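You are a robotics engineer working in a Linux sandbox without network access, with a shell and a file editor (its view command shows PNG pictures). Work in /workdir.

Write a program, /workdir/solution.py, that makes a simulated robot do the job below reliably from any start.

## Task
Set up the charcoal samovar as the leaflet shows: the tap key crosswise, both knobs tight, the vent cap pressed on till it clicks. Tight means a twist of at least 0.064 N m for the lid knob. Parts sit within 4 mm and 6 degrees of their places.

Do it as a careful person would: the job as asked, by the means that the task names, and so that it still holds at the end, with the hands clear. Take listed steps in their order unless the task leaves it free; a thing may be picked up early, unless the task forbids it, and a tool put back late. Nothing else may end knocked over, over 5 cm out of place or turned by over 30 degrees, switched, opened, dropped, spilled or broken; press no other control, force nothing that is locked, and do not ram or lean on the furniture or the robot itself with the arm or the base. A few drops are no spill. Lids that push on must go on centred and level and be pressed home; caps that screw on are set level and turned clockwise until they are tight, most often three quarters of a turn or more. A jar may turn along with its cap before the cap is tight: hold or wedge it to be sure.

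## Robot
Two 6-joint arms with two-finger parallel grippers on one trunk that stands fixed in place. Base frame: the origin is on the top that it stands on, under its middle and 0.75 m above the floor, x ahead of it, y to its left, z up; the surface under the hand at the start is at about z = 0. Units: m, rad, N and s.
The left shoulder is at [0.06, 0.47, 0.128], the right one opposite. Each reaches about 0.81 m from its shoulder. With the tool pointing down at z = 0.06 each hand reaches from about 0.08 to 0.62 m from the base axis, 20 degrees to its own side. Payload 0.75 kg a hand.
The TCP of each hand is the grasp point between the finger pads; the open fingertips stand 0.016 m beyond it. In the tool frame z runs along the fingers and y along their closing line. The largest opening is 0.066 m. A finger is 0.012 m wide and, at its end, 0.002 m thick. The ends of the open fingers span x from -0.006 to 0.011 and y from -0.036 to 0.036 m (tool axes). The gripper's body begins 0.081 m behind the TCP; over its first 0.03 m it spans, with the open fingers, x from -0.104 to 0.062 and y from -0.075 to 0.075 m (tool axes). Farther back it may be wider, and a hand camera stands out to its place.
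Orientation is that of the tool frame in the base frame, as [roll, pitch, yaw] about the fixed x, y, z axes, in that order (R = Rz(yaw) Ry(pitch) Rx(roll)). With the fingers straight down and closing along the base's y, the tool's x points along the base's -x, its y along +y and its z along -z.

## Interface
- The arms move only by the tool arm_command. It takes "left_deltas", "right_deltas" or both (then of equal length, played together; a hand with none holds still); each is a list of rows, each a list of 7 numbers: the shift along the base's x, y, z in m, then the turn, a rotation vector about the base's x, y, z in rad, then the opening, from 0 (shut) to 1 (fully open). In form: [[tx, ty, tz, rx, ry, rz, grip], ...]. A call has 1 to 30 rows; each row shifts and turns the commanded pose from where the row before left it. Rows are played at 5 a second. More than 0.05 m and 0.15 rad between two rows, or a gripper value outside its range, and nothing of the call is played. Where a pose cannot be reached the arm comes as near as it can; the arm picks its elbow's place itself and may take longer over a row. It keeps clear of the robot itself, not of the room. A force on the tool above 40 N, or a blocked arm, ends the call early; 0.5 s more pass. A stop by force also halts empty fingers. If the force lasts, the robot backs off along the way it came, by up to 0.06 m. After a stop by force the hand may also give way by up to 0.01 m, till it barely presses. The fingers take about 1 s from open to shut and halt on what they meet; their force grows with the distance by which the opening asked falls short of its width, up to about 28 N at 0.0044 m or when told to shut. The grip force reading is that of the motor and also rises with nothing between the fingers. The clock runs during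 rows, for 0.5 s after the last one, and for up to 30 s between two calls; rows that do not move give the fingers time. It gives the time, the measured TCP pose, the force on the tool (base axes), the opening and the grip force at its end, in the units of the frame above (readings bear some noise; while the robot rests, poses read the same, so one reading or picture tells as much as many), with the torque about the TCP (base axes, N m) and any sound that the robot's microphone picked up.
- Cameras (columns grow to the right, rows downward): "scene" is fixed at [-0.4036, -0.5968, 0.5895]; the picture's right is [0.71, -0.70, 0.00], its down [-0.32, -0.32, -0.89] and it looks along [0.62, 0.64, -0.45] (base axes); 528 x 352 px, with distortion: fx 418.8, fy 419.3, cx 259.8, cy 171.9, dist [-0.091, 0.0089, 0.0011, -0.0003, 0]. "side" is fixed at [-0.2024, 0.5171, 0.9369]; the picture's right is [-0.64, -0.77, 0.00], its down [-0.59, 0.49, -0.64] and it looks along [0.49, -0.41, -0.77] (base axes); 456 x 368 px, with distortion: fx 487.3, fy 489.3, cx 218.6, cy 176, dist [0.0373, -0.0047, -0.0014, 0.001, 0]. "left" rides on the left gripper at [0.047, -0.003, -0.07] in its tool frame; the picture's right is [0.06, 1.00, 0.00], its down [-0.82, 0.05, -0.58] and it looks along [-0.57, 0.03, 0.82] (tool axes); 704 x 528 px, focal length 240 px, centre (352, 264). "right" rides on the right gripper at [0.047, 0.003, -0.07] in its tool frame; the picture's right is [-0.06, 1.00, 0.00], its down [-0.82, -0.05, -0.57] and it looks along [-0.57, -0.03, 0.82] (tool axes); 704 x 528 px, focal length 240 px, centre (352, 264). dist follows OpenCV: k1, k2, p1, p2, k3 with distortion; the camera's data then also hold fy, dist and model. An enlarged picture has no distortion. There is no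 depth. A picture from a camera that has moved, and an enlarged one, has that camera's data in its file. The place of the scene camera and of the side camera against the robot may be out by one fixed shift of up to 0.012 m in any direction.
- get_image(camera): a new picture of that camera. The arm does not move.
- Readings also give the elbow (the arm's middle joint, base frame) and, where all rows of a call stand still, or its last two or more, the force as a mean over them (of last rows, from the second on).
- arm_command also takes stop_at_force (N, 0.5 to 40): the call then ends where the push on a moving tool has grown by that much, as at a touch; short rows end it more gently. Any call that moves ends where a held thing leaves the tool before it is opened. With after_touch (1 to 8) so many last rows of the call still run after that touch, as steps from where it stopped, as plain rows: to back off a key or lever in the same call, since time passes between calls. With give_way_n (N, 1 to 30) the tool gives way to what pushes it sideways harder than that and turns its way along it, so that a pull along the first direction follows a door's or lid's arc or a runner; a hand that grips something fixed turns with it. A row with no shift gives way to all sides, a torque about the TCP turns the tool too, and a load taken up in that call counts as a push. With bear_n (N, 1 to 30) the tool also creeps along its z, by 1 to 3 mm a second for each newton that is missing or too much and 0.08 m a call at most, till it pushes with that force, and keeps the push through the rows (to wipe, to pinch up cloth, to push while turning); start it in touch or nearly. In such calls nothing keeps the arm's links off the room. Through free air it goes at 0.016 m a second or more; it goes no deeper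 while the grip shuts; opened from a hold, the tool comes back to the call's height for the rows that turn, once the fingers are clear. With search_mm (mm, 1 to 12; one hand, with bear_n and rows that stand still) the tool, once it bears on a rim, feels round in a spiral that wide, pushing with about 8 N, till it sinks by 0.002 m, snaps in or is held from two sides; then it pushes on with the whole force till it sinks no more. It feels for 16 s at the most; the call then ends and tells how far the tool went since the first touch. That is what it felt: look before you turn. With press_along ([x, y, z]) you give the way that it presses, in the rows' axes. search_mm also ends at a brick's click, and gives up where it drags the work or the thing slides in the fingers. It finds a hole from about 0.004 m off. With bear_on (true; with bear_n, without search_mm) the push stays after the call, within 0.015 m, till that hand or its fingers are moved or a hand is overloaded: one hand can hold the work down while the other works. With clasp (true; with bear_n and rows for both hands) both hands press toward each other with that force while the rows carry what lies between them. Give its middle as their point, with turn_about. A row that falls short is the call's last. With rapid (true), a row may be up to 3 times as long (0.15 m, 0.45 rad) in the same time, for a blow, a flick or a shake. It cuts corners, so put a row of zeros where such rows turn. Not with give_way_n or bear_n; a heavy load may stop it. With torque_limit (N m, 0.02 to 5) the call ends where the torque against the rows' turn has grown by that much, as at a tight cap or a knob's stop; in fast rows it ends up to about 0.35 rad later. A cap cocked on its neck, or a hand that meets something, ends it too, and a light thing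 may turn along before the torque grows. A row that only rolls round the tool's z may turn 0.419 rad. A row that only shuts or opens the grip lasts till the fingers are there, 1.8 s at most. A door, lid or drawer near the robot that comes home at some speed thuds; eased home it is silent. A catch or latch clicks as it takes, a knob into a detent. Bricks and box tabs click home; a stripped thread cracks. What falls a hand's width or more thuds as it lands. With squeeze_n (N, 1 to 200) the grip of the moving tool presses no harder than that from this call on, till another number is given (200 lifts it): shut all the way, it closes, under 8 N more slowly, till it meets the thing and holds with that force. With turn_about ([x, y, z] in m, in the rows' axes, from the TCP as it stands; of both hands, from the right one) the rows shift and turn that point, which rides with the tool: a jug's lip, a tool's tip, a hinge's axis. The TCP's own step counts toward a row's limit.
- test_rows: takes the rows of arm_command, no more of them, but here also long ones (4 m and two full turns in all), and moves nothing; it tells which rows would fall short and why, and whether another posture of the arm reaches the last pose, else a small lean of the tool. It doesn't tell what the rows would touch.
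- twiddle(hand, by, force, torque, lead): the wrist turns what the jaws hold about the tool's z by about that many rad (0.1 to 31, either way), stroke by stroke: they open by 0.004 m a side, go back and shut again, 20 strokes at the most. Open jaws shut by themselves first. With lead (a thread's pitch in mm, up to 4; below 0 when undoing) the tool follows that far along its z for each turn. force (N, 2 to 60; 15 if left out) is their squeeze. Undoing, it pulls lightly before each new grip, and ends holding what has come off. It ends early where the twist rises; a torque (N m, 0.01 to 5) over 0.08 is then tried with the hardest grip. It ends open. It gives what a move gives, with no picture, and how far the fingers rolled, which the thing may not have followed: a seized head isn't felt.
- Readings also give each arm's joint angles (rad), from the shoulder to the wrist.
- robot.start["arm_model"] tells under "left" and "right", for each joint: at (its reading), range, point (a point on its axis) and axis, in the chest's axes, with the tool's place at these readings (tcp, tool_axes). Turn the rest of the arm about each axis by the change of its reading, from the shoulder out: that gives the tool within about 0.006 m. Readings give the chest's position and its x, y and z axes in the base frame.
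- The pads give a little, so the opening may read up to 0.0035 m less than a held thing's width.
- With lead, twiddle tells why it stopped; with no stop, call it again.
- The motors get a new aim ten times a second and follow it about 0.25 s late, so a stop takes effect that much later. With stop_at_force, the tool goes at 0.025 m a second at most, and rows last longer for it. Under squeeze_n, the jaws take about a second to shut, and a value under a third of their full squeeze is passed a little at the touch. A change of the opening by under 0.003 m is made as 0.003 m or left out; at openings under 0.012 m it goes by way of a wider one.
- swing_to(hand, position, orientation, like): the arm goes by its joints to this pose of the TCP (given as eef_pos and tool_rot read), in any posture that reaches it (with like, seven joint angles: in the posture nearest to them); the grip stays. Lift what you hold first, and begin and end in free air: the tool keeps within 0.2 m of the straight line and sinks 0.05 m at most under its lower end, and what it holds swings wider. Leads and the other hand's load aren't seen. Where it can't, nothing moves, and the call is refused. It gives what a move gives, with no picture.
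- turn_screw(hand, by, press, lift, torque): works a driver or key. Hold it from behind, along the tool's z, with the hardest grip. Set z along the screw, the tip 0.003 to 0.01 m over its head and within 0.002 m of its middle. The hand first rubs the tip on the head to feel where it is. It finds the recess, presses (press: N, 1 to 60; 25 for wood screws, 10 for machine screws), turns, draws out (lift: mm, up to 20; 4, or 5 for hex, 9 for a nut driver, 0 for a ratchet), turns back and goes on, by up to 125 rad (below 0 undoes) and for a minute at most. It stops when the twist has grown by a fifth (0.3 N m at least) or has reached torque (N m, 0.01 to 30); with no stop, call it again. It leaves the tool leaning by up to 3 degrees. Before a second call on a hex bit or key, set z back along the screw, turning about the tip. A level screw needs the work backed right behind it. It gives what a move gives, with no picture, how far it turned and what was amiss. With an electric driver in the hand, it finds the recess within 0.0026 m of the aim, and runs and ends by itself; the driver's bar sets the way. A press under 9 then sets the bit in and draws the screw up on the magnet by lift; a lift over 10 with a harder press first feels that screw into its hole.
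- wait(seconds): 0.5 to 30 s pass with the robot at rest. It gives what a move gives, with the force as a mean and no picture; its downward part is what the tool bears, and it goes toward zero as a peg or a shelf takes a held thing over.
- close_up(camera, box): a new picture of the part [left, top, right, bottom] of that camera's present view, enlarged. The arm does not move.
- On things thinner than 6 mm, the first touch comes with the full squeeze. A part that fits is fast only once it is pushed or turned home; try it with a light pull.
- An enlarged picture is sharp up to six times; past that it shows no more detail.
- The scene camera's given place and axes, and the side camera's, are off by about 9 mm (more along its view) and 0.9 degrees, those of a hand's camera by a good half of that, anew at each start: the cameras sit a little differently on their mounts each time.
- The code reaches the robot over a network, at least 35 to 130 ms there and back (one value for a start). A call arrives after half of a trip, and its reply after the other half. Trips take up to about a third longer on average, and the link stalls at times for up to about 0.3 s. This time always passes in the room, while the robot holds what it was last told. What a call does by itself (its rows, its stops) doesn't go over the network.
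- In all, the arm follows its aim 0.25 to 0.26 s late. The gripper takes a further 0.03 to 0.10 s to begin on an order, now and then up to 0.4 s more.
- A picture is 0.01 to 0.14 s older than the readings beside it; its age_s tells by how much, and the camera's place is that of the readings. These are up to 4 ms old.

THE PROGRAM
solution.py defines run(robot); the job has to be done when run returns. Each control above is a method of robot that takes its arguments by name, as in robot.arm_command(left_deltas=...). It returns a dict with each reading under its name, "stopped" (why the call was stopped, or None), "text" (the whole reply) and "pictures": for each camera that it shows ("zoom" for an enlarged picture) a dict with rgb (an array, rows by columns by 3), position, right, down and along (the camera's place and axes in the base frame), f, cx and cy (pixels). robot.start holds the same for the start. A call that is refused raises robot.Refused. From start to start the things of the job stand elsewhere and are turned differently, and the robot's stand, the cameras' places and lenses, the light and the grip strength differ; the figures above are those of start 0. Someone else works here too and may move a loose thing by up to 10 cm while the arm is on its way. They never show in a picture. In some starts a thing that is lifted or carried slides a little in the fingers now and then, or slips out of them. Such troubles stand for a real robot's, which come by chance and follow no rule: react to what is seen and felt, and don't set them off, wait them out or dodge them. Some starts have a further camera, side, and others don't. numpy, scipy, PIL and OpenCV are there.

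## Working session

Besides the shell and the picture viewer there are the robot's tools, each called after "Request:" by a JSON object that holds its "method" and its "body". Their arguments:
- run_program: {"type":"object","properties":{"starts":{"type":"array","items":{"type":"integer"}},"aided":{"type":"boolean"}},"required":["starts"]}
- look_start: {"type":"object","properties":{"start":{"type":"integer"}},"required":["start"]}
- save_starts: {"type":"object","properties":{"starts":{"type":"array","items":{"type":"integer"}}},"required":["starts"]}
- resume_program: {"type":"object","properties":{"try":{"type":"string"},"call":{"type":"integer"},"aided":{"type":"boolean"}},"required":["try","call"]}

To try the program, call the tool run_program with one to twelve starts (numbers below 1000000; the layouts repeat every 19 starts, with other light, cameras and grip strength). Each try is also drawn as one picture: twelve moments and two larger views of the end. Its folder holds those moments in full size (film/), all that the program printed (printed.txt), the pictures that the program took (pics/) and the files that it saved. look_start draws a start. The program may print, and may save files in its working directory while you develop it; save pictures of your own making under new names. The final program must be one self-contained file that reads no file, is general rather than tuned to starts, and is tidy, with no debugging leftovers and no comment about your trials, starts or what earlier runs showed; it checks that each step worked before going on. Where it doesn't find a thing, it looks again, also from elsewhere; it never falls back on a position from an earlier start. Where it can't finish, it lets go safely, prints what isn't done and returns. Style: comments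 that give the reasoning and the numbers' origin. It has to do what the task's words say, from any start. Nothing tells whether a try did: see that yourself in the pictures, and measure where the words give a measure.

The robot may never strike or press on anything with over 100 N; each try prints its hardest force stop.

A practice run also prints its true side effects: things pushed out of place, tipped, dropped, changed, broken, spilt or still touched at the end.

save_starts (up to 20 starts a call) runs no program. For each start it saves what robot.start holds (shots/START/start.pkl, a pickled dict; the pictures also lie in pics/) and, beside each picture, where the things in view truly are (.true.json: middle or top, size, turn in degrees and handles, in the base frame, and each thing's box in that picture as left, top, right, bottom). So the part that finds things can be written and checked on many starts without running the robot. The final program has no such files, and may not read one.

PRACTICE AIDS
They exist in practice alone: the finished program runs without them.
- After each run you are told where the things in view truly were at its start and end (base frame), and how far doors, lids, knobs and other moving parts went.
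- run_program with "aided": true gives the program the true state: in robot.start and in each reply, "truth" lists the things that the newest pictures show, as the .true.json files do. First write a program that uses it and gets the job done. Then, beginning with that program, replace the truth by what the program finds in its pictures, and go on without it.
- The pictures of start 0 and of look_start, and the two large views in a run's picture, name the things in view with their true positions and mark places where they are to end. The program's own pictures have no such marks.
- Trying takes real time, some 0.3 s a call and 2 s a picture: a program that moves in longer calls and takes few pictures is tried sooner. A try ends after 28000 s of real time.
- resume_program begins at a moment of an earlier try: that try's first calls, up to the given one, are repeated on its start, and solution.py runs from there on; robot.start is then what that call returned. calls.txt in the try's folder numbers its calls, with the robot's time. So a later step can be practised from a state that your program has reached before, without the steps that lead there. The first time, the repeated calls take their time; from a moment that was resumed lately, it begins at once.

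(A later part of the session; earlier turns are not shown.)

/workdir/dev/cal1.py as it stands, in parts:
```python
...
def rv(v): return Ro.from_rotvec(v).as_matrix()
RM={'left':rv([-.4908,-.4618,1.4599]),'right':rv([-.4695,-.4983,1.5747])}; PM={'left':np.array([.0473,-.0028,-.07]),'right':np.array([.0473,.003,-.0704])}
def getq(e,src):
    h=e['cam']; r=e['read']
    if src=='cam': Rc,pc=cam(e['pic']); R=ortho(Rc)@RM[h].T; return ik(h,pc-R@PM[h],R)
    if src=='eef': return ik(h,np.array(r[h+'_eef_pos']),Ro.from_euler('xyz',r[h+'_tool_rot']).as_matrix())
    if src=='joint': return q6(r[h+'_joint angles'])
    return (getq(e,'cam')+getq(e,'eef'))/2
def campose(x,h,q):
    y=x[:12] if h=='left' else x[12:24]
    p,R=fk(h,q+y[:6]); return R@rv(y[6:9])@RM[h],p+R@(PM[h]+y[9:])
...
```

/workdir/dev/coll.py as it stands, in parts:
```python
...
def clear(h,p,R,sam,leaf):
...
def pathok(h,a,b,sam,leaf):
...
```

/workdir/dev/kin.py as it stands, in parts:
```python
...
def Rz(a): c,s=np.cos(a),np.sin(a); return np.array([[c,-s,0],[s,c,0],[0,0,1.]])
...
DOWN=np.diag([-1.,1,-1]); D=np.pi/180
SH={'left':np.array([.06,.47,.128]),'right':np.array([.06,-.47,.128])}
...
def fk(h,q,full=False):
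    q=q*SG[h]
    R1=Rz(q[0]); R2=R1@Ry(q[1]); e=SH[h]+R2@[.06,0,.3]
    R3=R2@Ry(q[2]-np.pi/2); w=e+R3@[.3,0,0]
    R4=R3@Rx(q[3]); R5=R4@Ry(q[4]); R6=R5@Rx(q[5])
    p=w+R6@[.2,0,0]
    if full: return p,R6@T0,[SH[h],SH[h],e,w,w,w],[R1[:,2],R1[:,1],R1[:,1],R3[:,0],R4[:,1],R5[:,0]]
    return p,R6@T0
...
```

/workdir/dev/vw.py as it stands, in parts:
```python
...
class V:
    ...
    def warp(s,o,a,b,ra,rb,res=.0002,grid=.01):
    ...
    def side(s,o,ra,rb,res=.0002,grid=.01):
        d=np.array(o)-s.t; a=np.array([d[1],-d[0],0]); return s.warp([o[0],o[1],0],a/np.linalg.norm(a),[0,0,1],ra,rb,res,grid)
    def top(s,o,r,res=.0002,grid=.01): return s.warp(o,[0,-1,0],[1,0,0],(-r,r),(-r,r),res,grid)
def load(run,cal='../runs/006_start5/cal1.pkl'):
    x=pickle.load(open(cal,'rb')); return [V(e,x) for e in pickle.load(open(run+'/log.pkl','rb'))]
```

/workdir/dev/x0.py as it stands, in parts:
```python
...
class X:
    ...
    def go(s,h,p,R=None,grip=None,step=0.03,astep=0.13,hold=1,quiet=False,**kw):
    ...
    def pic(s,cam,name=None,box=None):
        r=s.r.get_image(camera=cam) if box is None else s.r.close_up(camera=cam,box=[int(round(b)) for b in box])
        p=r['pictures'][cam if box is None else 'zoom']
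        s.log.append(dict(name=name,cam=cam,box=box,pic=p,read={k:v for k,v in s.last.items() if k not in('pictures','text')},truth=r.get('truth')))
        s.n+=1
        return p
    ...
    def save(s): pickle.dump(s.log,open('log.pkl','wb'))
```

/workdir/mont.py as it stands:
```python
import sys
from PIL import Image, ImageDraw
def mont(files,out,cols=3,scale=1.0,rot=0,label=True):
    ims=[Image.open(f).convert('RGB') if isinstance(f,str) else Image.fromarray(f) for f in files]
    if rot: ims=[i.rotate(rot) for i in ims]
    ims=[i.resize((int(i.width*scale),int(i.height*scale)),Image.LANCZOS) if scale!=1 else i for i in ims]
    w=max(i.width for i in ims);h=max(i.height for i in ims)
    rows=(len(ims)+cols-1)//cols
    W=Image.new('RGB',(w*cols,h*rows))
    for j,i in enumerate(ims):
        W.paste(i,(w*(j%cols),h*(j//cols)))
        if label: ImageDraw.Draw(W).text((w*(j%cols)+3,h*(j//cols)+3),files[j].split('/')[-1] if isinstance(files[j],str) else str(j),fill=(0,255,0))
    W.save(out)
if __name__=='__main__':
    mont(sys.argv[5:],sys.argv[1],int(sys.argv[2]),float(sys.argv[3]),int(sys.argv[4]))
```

View /workdir/v/a.png

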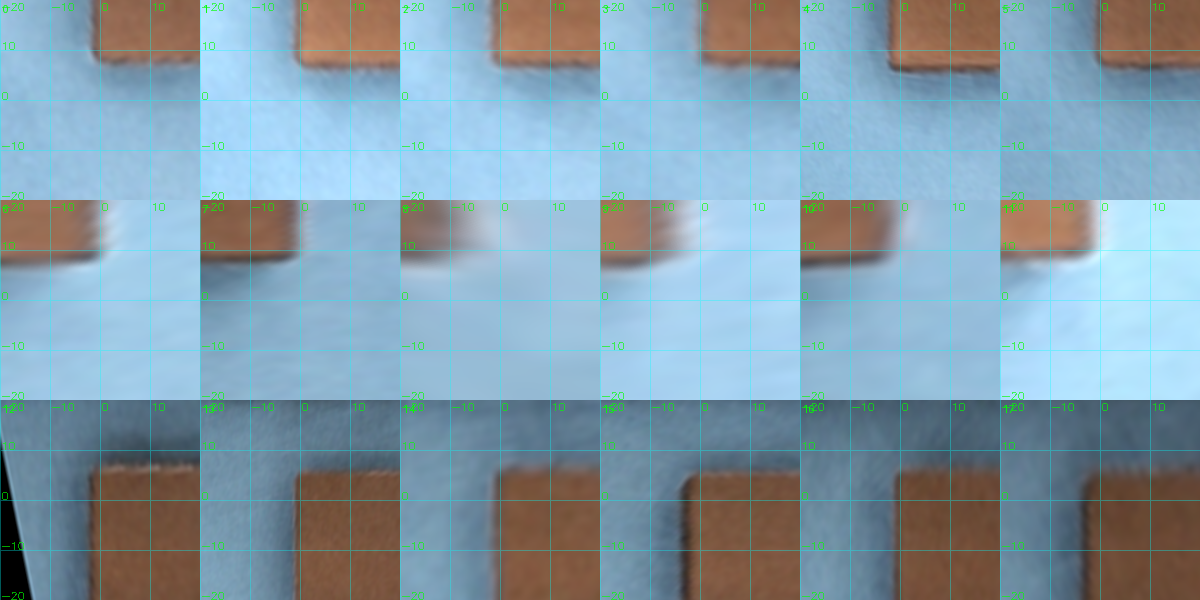

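```bash
cd /workdir/dev; cat > cal2.py <<'E'
from cal1 import *
N=20
def campose2(x,h,q):
    y=x[:N] if h=='left' else x[N:2*N]
    p,R=fk(h,q+y[:6]); B=rv([y[15],y[16],0]); p=SH[h]+B@(p-SH[h])+y[12:15]; R=B@R
    return R@rv(y[6:9])@RM[h],p+R@(PM[h]+y[9:12])
if __name__=='__main__':
  for run in sys.argv[1:]:
    L=[e for e in pickle.load(open(run+'/log.pkl','rb')) if e['box'] is None]; S=pickle.load(open(run+'/sfm.pkl','rb'))
    ok=S['e']<1.5; ci,pi,uv=S['ci'][ok],S['pi'][ok],S['uv'][ok]
    A=[];B=[]
    for k in np.unique(pi):
        s=np.where(pi==k)[0]
        for a in range(len(s)):
            for b in range(max(0,a-4),a): A.append(s[a]);B.append(s[b])
    A=np.array(A);B=np.array(B)
    Q=[getq(e,'cam') for e in L]
    for mode in (0,1,2):
        sig=np.tile(np.r_[[1]*8,1e-4,[1]*3,[.02 if mode else 1e-5]*3,[.05 if mode>1 else 1e-5]*2,[1e-5]*3],2)
        def res(x):
            C=[campose2(x,e['cam'],q) for e,q in zip(L,Q)]; R=np.array([c[0] for c in C]); t=np.array([c[1] for c in C])
            ray=np.einsum('nij,nj->ni',R[ci],np.c_[uv,np.ones(len(uv))]); a,b=ray[A],ray[B]; T=t[ci[A]]-t[ci[B]]
            na=np.cross(T,b); nb=np.cross(T,a)
            ga=np.einsum('nji,nj->ni',R[ci[A]],na)[:,:2]; gb=np.einsum('nji,nj->ni',R[ci[B]],nb)[:,:2]
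            return np.r_[240*(a*na).sum(1)/np.sqrt((ga**2).sum(1)+(gb**2).sum(1)),x/sig*.1]
        c=pickle.load(open(run+'/cal.pkl','rb'))[7:]; x=np.zeros(2*N); x[:12]=c[:12]; x[N:N+12]=c[12:24]
        r=least_squares(res,x,loss='cauchy',f_scale=.4,x_scale=np.minimum(sig,.01)); x=r.x
        print(run[-6:],mode,len(A),'med',np.median(abs(r.fun)),'cost',r.cost)
        for y in(x[:N],x[N:]): print('    off',y[:6]/D,'mount',y[6:9]/D,y[9:12]*1e3,'base',y[12:15]*1e3,y[15:17]/D)
        if mode==1: pickle.dump(x,open(run+'/cal2.pkl','wb'))
E
time python3 cal2.py ../runs/006_start5 ../runs/006_start7
```

```text
start5 0 19219 med 0.2557331731166149 cost 900.9245916245654
    off [ 1.092  0.127  0.056 -3.616 -2.108 -3.99 ] mount [-0.297 -0.109  0.   ] [-2.96   2.577 -4.522] base [-0.     0.006  0.001] [ 0.2   -0.001]
    off [-0.04   0.046  0.056  0.817 -2.913  0.764] mount [ 0.24   0.098 -0.   ] [ 3.668 -2.591 -2.873] base [ 0.    -0.006 -0.001] [-0.095  0.001]
start5 1 19219 med 0.2557268512640244 cost 898.9896428123138
    off [-15.835   0.159   0.051  -3.612  -2.112  -3.988] mount [-0.294 -0.102  0.   ] [-3.008  2.589 -4.536] base [-25.746 -20.128   0.522] [ 0.302 -0.   ]
    off [16.93   0.037  0.058  0.815 -2.914  0.761] mount [ 0.241  0.094 -0.   ] [ 3.69  -2.601 -2.823] base [248.548  20.128  -0.523] [-0.  0.]
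start5 2 19219 med 0.2549559068964655 cost 897.9933102641434
    off [ 1.121  0.162  0.051 -3.612 -2.113 -3.988] mount [-0.294 -0.101  0.   ] [-3.013  2.59  -4.538] base [ 0.012  0.318 -0.282] [ 0.193 -0.05 ]
    off [-0.025  0.037  0.058  0.815 -2.914  0.76 ] mount [ 0.241  0.094 -0.   ] [ 3.691 -2.602 -2.819] base [-0.012 -0.318  0.282] [-0.096  0.045]
start7 0 18591 med 0.21590835293826197 cost 714.5343476018527
    off [-1.535  0.248 -0.398  3.501  1.89  -1.239] mount [-0.269 -0.261  0.   ] [ 3.398 -0.329 -2.993] base [0.    0.001 0.251] [-0.198 -0.113]
    off [ 1.109 -0.003 -0.06  -1.808 -0.838 -1.51 ] mount [-0.282 -0.405 -0.   ] [-4.176  2.5    1.845] base [-0.    -3.155 -0.006] [-0.  0.]
start7 1 18591 med 0.2157229818216714 cost 713.474866977651
    off [-0.41   0.247 -0.396  3.501  1.889 -1.239] mount [-0.269 -0.261  0.   ] [ 3.397 -0.327 -2.983] base [9.26  1.462 0.228] [-0.196 -0.104]
    off [-0.02  -0.005 -0.064 -1.808 -0.835 -1.51 ] mount [-0.282 -0.405 -0.   ] [-4.178  2.49   1.798] base [-9.26  -1.462 -0.228] [0. 0.]
start7 2 18591 med 0.21570355579164885 cost 712.1477993957814
    off [-1.532  0.248 -0.396  3.501  1.889 -1.239] mount [-0.269 -0.261  0.   ] [ 3.395 -0.329 -2.984] base [0.023 1.556 0.418] [-0.17  -0.057]
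    off [ 1.103 -0.005 -0.064 -1.808 -0.835 -1.51 ] mount [-0.282 -0.405 -0.   ] [-4.175  2.492  1.8  ] base [-0.023 -1.556 -0.418] [0.024 0.054]
real	0m41.977s
user	1m1.185s
sys	0m0.375s
```

```bash
cd /workdir
cat > dev/look.py <<'E'
from x0 import *
from coll import *
import pickle
from cal1 import campose,getq,RM,PM
class G(X):
    def setup(s,cal):
        T={t['name']:t for t in s.r.start['truth']}; s.T=s.r.start['truth']
        s.sam=np.array(T['charcoal samovar']['centre'])+[.031,0,0]; s.leaf=T['charcoal samovar leaflet']['centre']; s.rng=np.random.default_rng(1); s.cal=pickle.load(open(cal,'rb'))
    def look(s,h,tgt,dist,el,size,name,az=None):
        tgt=np.array(tgt); rng=s.rng; best=None
        for k in range(6000):
            a=rng.uniform(-np.pi,np.pi) if az is None else az*D+rng.normal(0,.1+k*1e-4); e=el*D+rng.normal(0,.02+k*2e-5); d=dist*rng.uniform(.9,1.1+k*1e-4)
            u=np.array([np.cos(a)*np.cos(e),np.sin(a)*np.cos(e),np.sin(e)]); c=tgt+d*u
            v=np.array([rng.uniform(-.3,.3),rng.uniform(-.75,-.35) if size/d>.35 else rng.uniform(-.7,.5),1])
            if v[1]>-.35: v[0]*=.2
            v/=np.linalg.norm(v)
            Rc=Ro.from_rotvec(-u*rng.uniform(-np.pi,np.pi)).as_matrix()@Ro.align_vectors([-u],[v])[0].as_matrix()
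            R=Rc@RM[h].T; p=c-R@PM[h]
            if clear(h,p,R,s.sam,s.leaf)<.012: continue
            if name[:3] not in('sam','tap'):
                P=np.linspace(c,tgt,20)
                if (np.maximum(np.hypot(*(P[:,:2]-s.sam[:2]).T)-.11,P[:,2]-.25)<0).any(): continue
            if pathok(h,s.cmd[h],(p,R),s.sam,s.leaf): best=[(p,R)]; break
            mid=(np.array([.25,SH[h][1]*.6,.36]),Rz(SH[h][1]*-1.5)@DOWN)
            if pathok(h,s.cmd[h],mid,s.sam,s.leaf) and pathok(h,mid,(p,R),s.sam,s.leaf): best=[mid,(p,R)]; break
        if best is None: print('no view',name,el); return
        for p,R in best: s.go(h,p,R,hold=2,quiet=True)
        pc=s.pic(h,'full'); Rc,c=campose(s.cal,h,getq(s.log[-1],'cam')); d=(tgt+[.007,0,0]-c)@Rc; u,v=np.array([352,264])+239.8*d[:2]/d[2]
        w=np.clip(240*size/d[2]*1.4*np.linalg.norm(d)/d[2],118,700); u=np.clip(u,w/2,704-w/2); v=np.clip(v,w*.375,528-w*.375)
        s.pic(h,name,[u-w/2,v-w*.375,u+w/2,v+w*.375])
E
cat > solution.py <<'E'
import sys; sys.path.insert(0,'/workdir/dev')
from look import *
def run(robot):
    x=G(robot); x.setup('/workdir/runs/006_start5/cal1.pkl')
    try:
        x.go('right',[.25,-.47,.32],DOWN,quiet=True)
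        S=x.sam
        x.look('left',[S[0],S[1],.13],.33,5,.28,'sam',120)
        x.look('left',[S[0],S[1],.19],.22,50,.22,'sam',120)
        x.look('left',[S[0],S[1],.19],.2,80,.2,'sam')
        x.look('left',[S[0]-.115,S[1],.1],.15,15,.08,'tap',100)
        x.look('left',[S[0]-.115,S[1],.1],.15,65,.05,'tap',150)
        for n,t,sz in(('lid',[.385,.197,.023],.16),('crown',[.247,.253,.028],.07),('key',[.23,.1,.041],.07)):
            for d,el in((.3,17),(.2,45),(.18,80)): x.look('left',t,d,el,sz,n)
        x.look('left',[.23,.1,.041],.2,35,.07,'key',180)
        x.go('left',[.25,.3,.36],Rz(-.7)@DOWN,quiet=True); x.go('left',[.25,.47,.32],DOWN,quiet=True)
        for n,t,sz in(('pot',[.459,-.309,.046],.16),('plid',[.271,-.252,.024],.06)):
            for d,el in((.3,17),(.2,45),(.18,80)): x.look('right',t,d,el,sz,n)
        x.look('right',[.459,-.309,.046],.25,20,.16,'pot',-146)
        for n,t,az in(('knob',[.199,-.188,.02],-122),('cap',[.28,-.18,.016],-138)):
            x.look('right',t,.16,85,.04,n); x.look('right',t,.25,25,.04,n,az);x.look('right',t,.25,25,.04,n,az+180)
        x.look('right',[0,0,.1],.35,15,.3,'pole',-90)
        x.look('right',[0,0,.1],.35,25,.3,'pole',-30)
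        x.look('right',[.25,.47,.42],.55,0,.3,'hand',-90)
        x.go('left',[.25,.47,.32],Rz(-np.pi/2)@DOWN,quiet=True)
        x.look('right',[.25,.47,.42],.55,0,.3,'hand',-90)
    finally: x.save()
E
```

```text
(no output)
```

Request:
{"method": "run_program", "body": {"starts": [5], "aided": true}}

```text
start 5: the program crashed; ended at 187 s after 108 calls; force stops 0; side effects: none; picture: runs/007_start5/film.png
truly, at the start (base frame, m): tap key middle [0.23, 0.1, 0.041], turned -90.0 degrees; ring lid middle [0.385, 0.197, 0.023], turned -90.0 degrees; samovar crown middle [0.247, 0.253, 0.028], turned 134.0 degrees; small teapot middle [0.459, -0.309, 0.046], turned 124.0 degrees; small teapot lid middle [0.271, -0.252, 0.024], turned -46.0 degrees; lid knob middle [0.093, -0.189, 0.013], turned -136.0 degrees; lid knob middle [0.199, -0.188, 0.02], turned -32.0 degrees; steam vent cap middle [0.28, -0.18, 0.016], turned -48.0 degrees; charcoal samovar middle [0.319, -0.025, 0.125], turned -90.0 degrees; tea board middle [0.325, -0.025, 0.017], turned -90.0 degrees; charcoal samovar leaflet middle [0.59, 0.275, 0.133], turned -90.0 degrees
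truly, at the end (base frame, m): tap key middle [0.23, 0.1, 0.041], turned -90.0 degrees; ring lid middle [0.385, 0.197, 0.023], turned -90.0 degrees; samovar crown middle [0.247, 0.253, 0.028], turned 134.0 degrees; small teapot middle [0.459, -0.309, 0.046], turned 124.0 degrees; small teapot lid middle [0.271, -0.252, 0.024], turned -46.0 degrees; lid knob middle [0.093, -0.189, 0.013], turned -136.0 degrees; lid knob middle [0.199, -0.188, 0.02], turned -32.0 degrees; steam vent cap middle [0.28, -0.18, 0.016], turned -48.0 degrees; charcoal samovar middle [0.319, -0.025, 0.125], turned -90.0 degrees; tea board middle [0.325, -0.025, 0.017], turned -90.0 degrees; scrap tray middle [0.085, 0.645, 0.014], turned -90.0 degrees
Traceback (most recent call last):
  File "solution.py", line 23, in run
    x.look('right',[0,0,.1],.35,25,.3,'pole',-30)
    ~~~~~~^^^^^^^^^^^^^^^^^^^^^^^^^^^^^^^^^^^^^^^
  File "/workdir/dev/look.py", line 28, in look
    pc=s.pic(h,'full'); Rc,c=campose(s.cal,h,getq(s.log[-1],'cam')); d=(tgt+[.007,0,0]-c)@Rc; u,v=np.array([352,264])+239.8*d[:2]/d[2]
                             ~~~~~~~^^^^^^^^^^^^^^^^^^^^^^^^^^^^^^^
  File "/workdir/dev/cal1.py", line 16, in campose
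    p,R=fk(h,q+y[:6]); return R@rv(y[6:9])@RM[h],p+R@(PM[h]+y[9:])
             ~^~~~~~
TypeError: unsupported operand type(s) for +: 'NoneType' and 'float'
```

```bash
cd /workdir/dev; python3 - <<'E'
import pickle
L=pickle.load(open('../runs/007_start5/log.pkl','rb')); pickle.dump(L[:-1],open('../runs/007_start5/log.pkl','wb'))
from vw import *
Vs=[v for v in load('../runs/007_start5') if v.e['name']!='full']
print([(i,v.e['name']) for i,v in enumerate(Vs)])
mont([v.rgb for v in Vs],'../v/a.png',6,.42)
E
```

```text
[(0, 'sam'), (1, 'sam'), (2, 'sam'), (3, 'tap'), (4, 'tap'), (5, 'lid'), (6, 'lid'), (7, 'lid'), (8, 'crown'), (9, 'crown'), (10, 'crown'), (11, 'key'), (12, 'key'), (13, 'key'), (14, 'key'), (15, 'pot'), (16, 'pot'), (17, 'pot'), (18, 'plid'), (19, 'plid'), (20, 'plid'), (21, 'pot'), (22, 'knob'), (23, 'knob'), (24, 'knob'), (25, 'cap'), (26, 'cap'), (27, 'cap'), (28, 'pole')]
```

View /workdir/v/a.png

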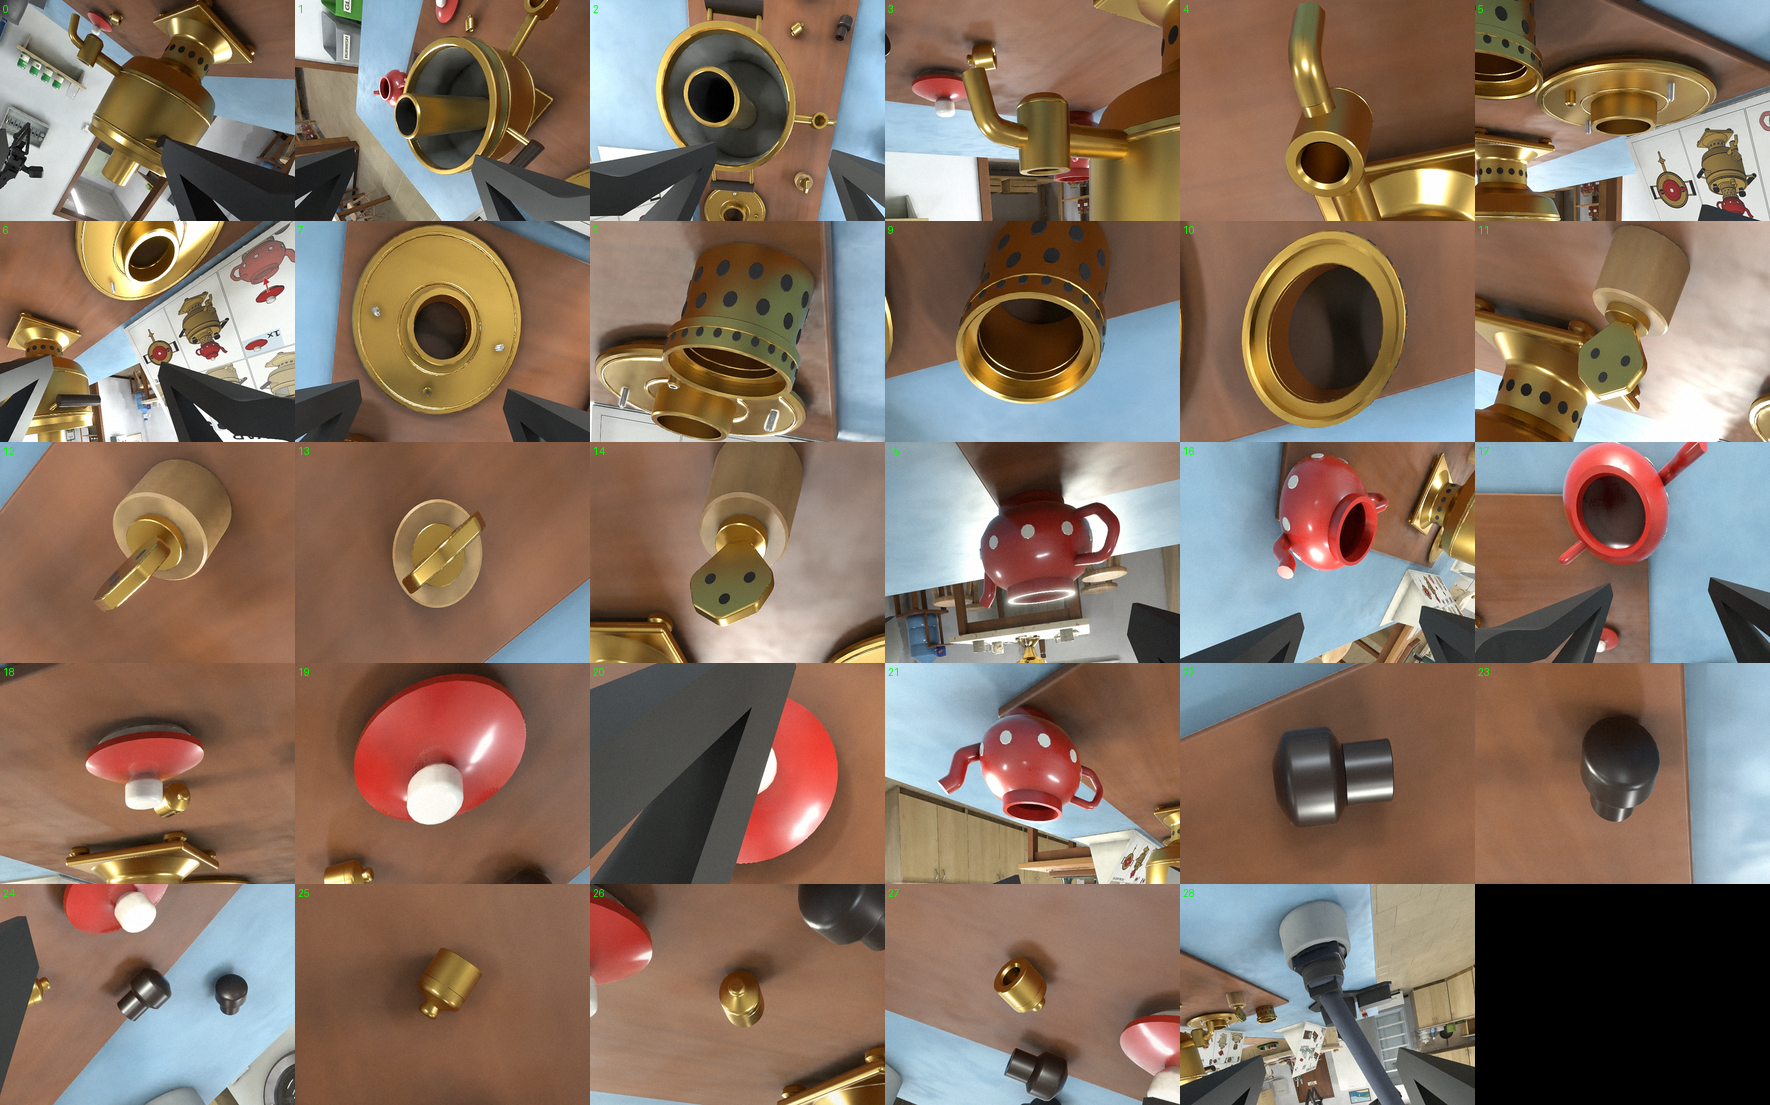

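```bash
cd /workdir/dev; python3 - <<'E'
from vw import *
Vs=[v for v in load('../runs/007_start5') if v.e['name']!='full']
o=np.array([.007,0.001,0]); S=np.array([.35,-.025,0])+o
for i in (0,1,2,3,4): print(i,Vs[i].t)
a=Vs[0].side(S,(-.13,.13),(0,.26),.00033); b=Vs[2].top(S+[0,0,.2],.13,.00033); 
c=Vs[3].warp(S,[1,0,0],[0,0,1],(-.16,-.06),(.06,.14),.000127,.005); d=Vs[4].top(S+[-.11,0,.115],.025,.00008,.005)
mont([a,b,c,d],'../v/a.png',2)
E
```

```text
0 [0.192 0.298 0.166]
1 [0.282 0.113 0.363]
2 [ 0.316 -0.003  0.395]
3 [0.147 0.139 0.153]
4 [0.159 0.033 0.268]
```

View /workdir/v/a.png

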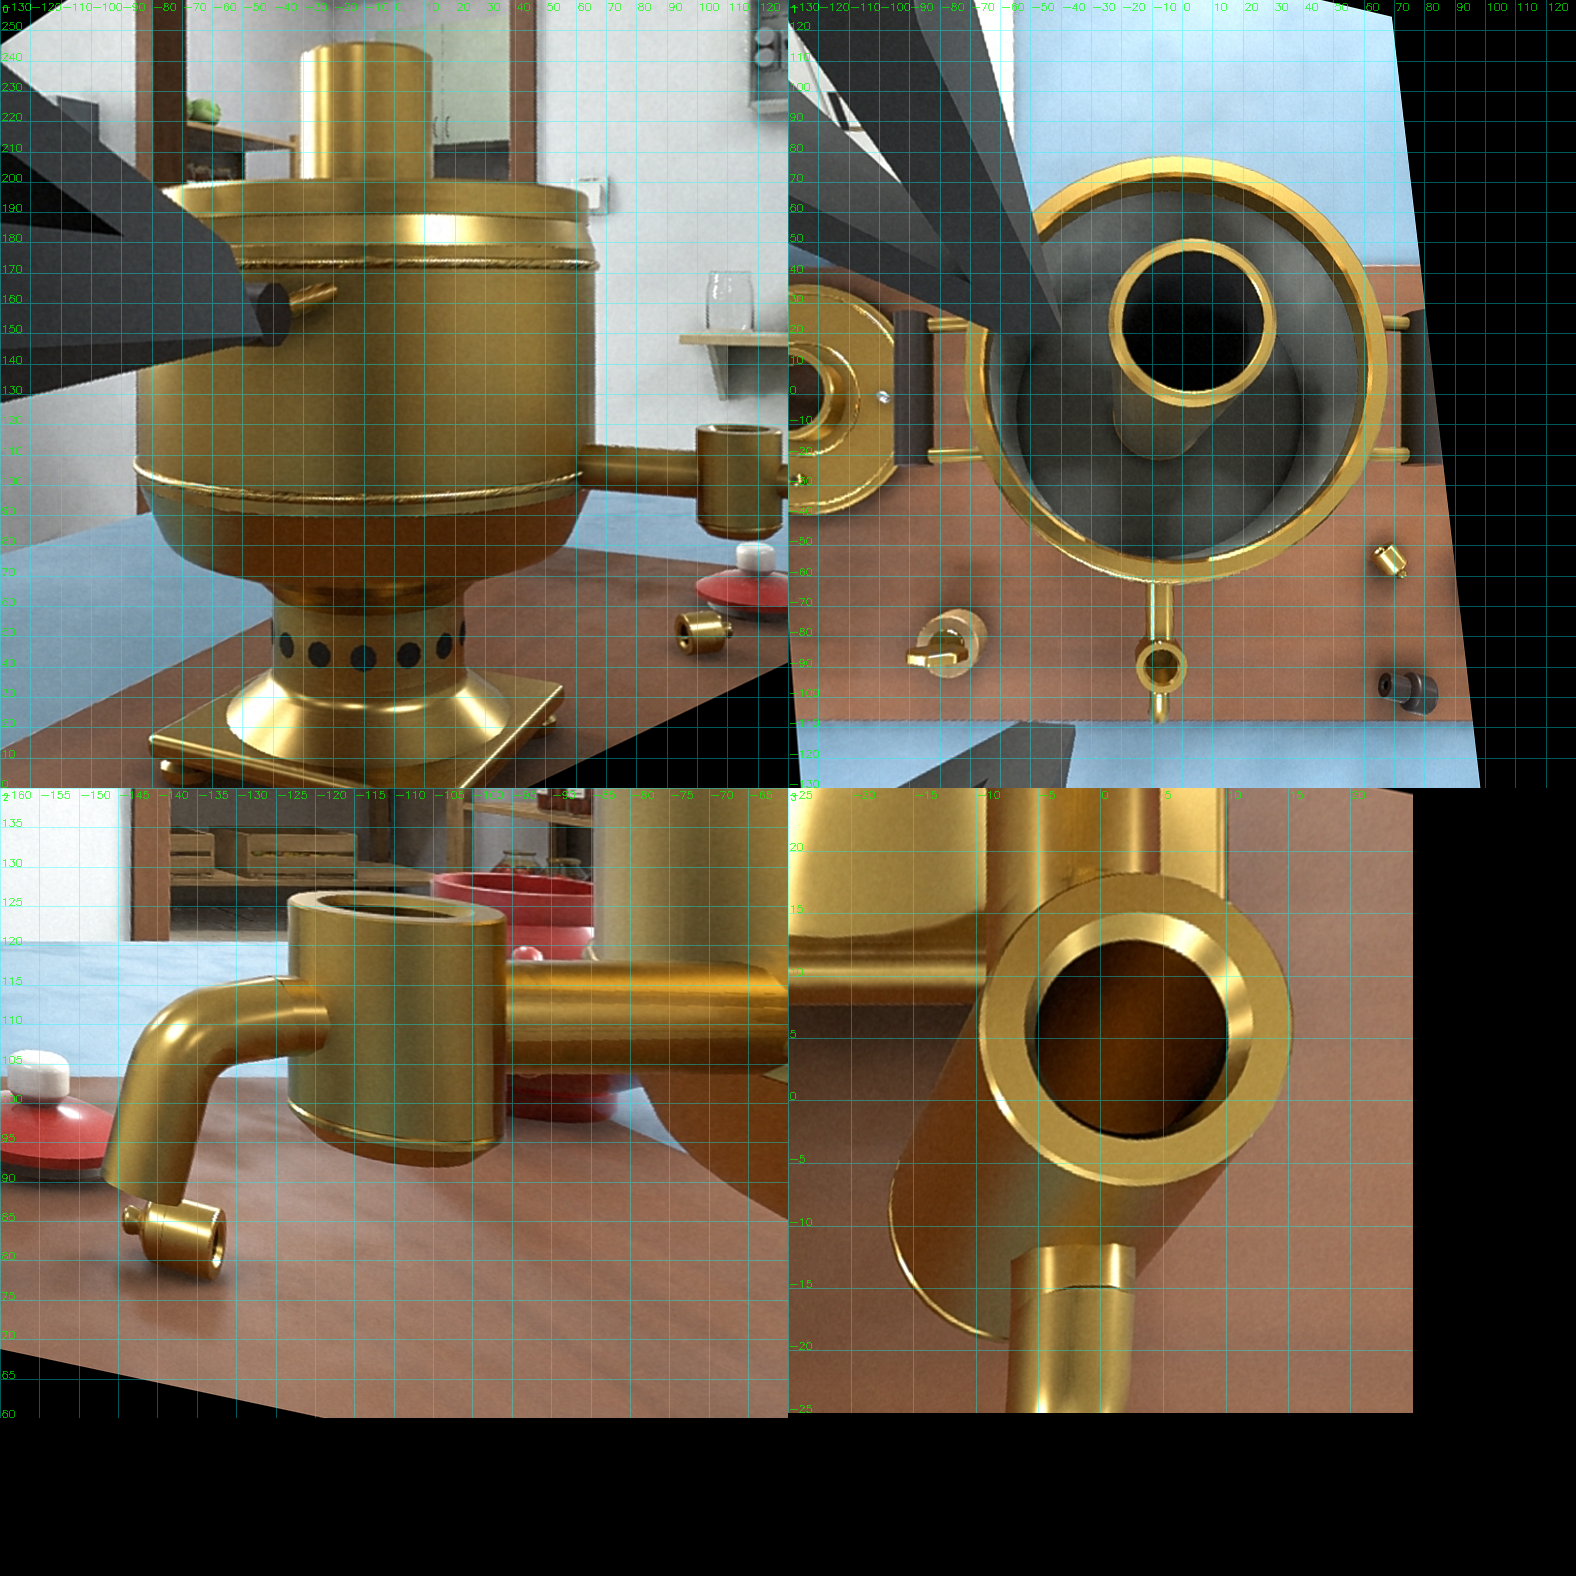

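```bash
cd /workdir/dev; python3 - <<'E'
from vw import *
Vs=[v for v in load('../runs/007_start5') if v.e['name']!='full']
o=np.array([.007,0.001,0])
L=np.array([.385,.197,0])+o; C=np.array([.247,.253,0])+o; K=np.array([.23,.1,0])+o
for i in (5,7,8,10,11,13,14): print(i,Vs[i].t)
ims=[Vs[5].side(L,(-.08,.08),(-.025,.055),.0002),Vs[7].top(L+[0,0,.017],.08,.0002)[:,:],]
a=np.vstack([ims[0],np.hstack([Vs[8].side(C,(-.04,.04),(-.01,.07),.0002,.005),Vs[10].top(C+[0,0,.047],.04,.0002,.005)])])
b=np.hstack([Vs[14].warp(K,[0,-1,0],[0,0,1],(-.025,.025),(0.01,.08),.000125,.005),Vs[11].side(K,(-.025,.025),(0.01,.08),.000125,.005)])
mont([a,ims[1],b,Vs[13].top(K+[0,0,.035],.035,.000125,.005)],'../v/a.png',2)
E
```

```text
5 [0.189 0.454 0.125]
7 [0.361 0.216 0.224]
8 [-0.057  0.347  0.148]
10 [0.209 0.254 0.223]
11 [-0.041  0.272  0.15 ]
13 [0.242 0.121 0.232]
14 [0.087 0.165 0.176]
```

View /workdir/v/a.png

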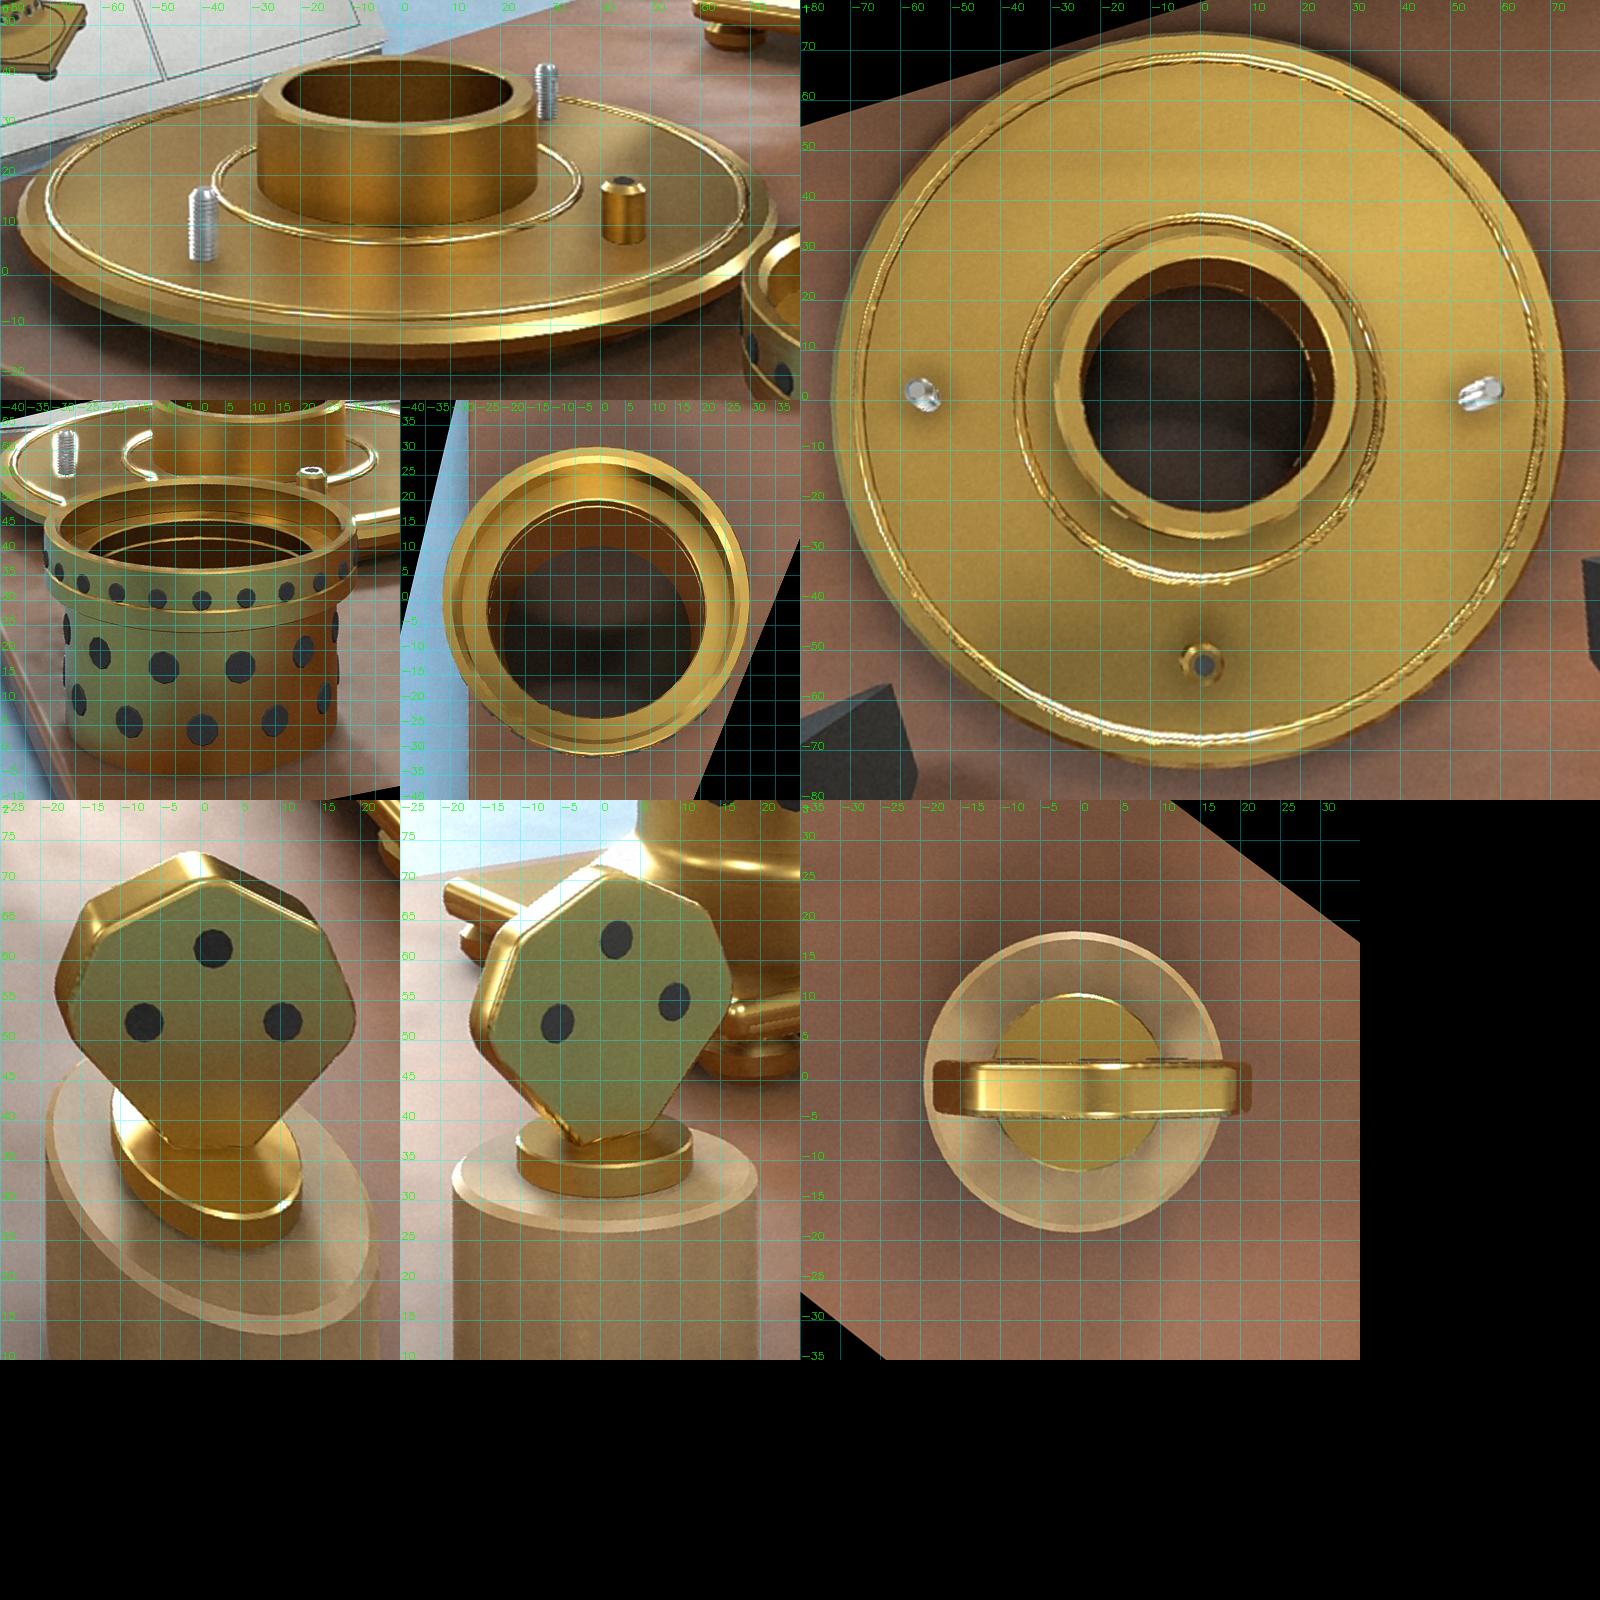

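```bash
cd /workdir/dev; python3 - <<'E'
from vw import *
Vs=[v for v in load('../runs/007_start5') if v.e['name']!='full']
o=np.array([.007,0.001,0])
P=np.array([.459,-.309,0])+o; Q=np.array([.271,-.252,0])+o; K=np.array([.199,-.188,.0205])+o; C=np.array([.28,-.18,.0165])+o
for i in (15,17,18,21,22,25): print(i,Vs[i].t)
u=np.array([np.cos(124*D),np.sin(124*D),0])
a=Vs[21].warp(P,u,[0,0,1],(-.085,.085),(-.01,.1),.0002); b=Vs[17].warp(P+[0,0,.083],u,np.cross([0,0,1],u),(-.085,.085),(-.055,.055),.0002)
c=Vs[18].side(Q,(-.035,.035),(0,.045),.0000824,.005)
def ly(v,c,yaw):
    u=np.array([np.cos(yaw*D),np.sin(yaw*D),0]); return v.warp(c,u,np.cross([0,0,1],u),(-.017,.017),(-.02,.02),.00008,.005)
mont([a,b,c,np.hstack([ly(Vs[22],K,-20),ly(Vs[25],C,-48)])],'../v/a.png',2)
E
```

```text
15 [ 0.182 -0.274  0.128]
17 [ 0.475 -0.329  0.202]
18 [ 0.17  -0.534  0.125]
21 [ 0.312 -0.462  0.157]
22 [ 0.202 -0.203  0.202]
25 [ 0.25  -0.154  0.21 ]
```

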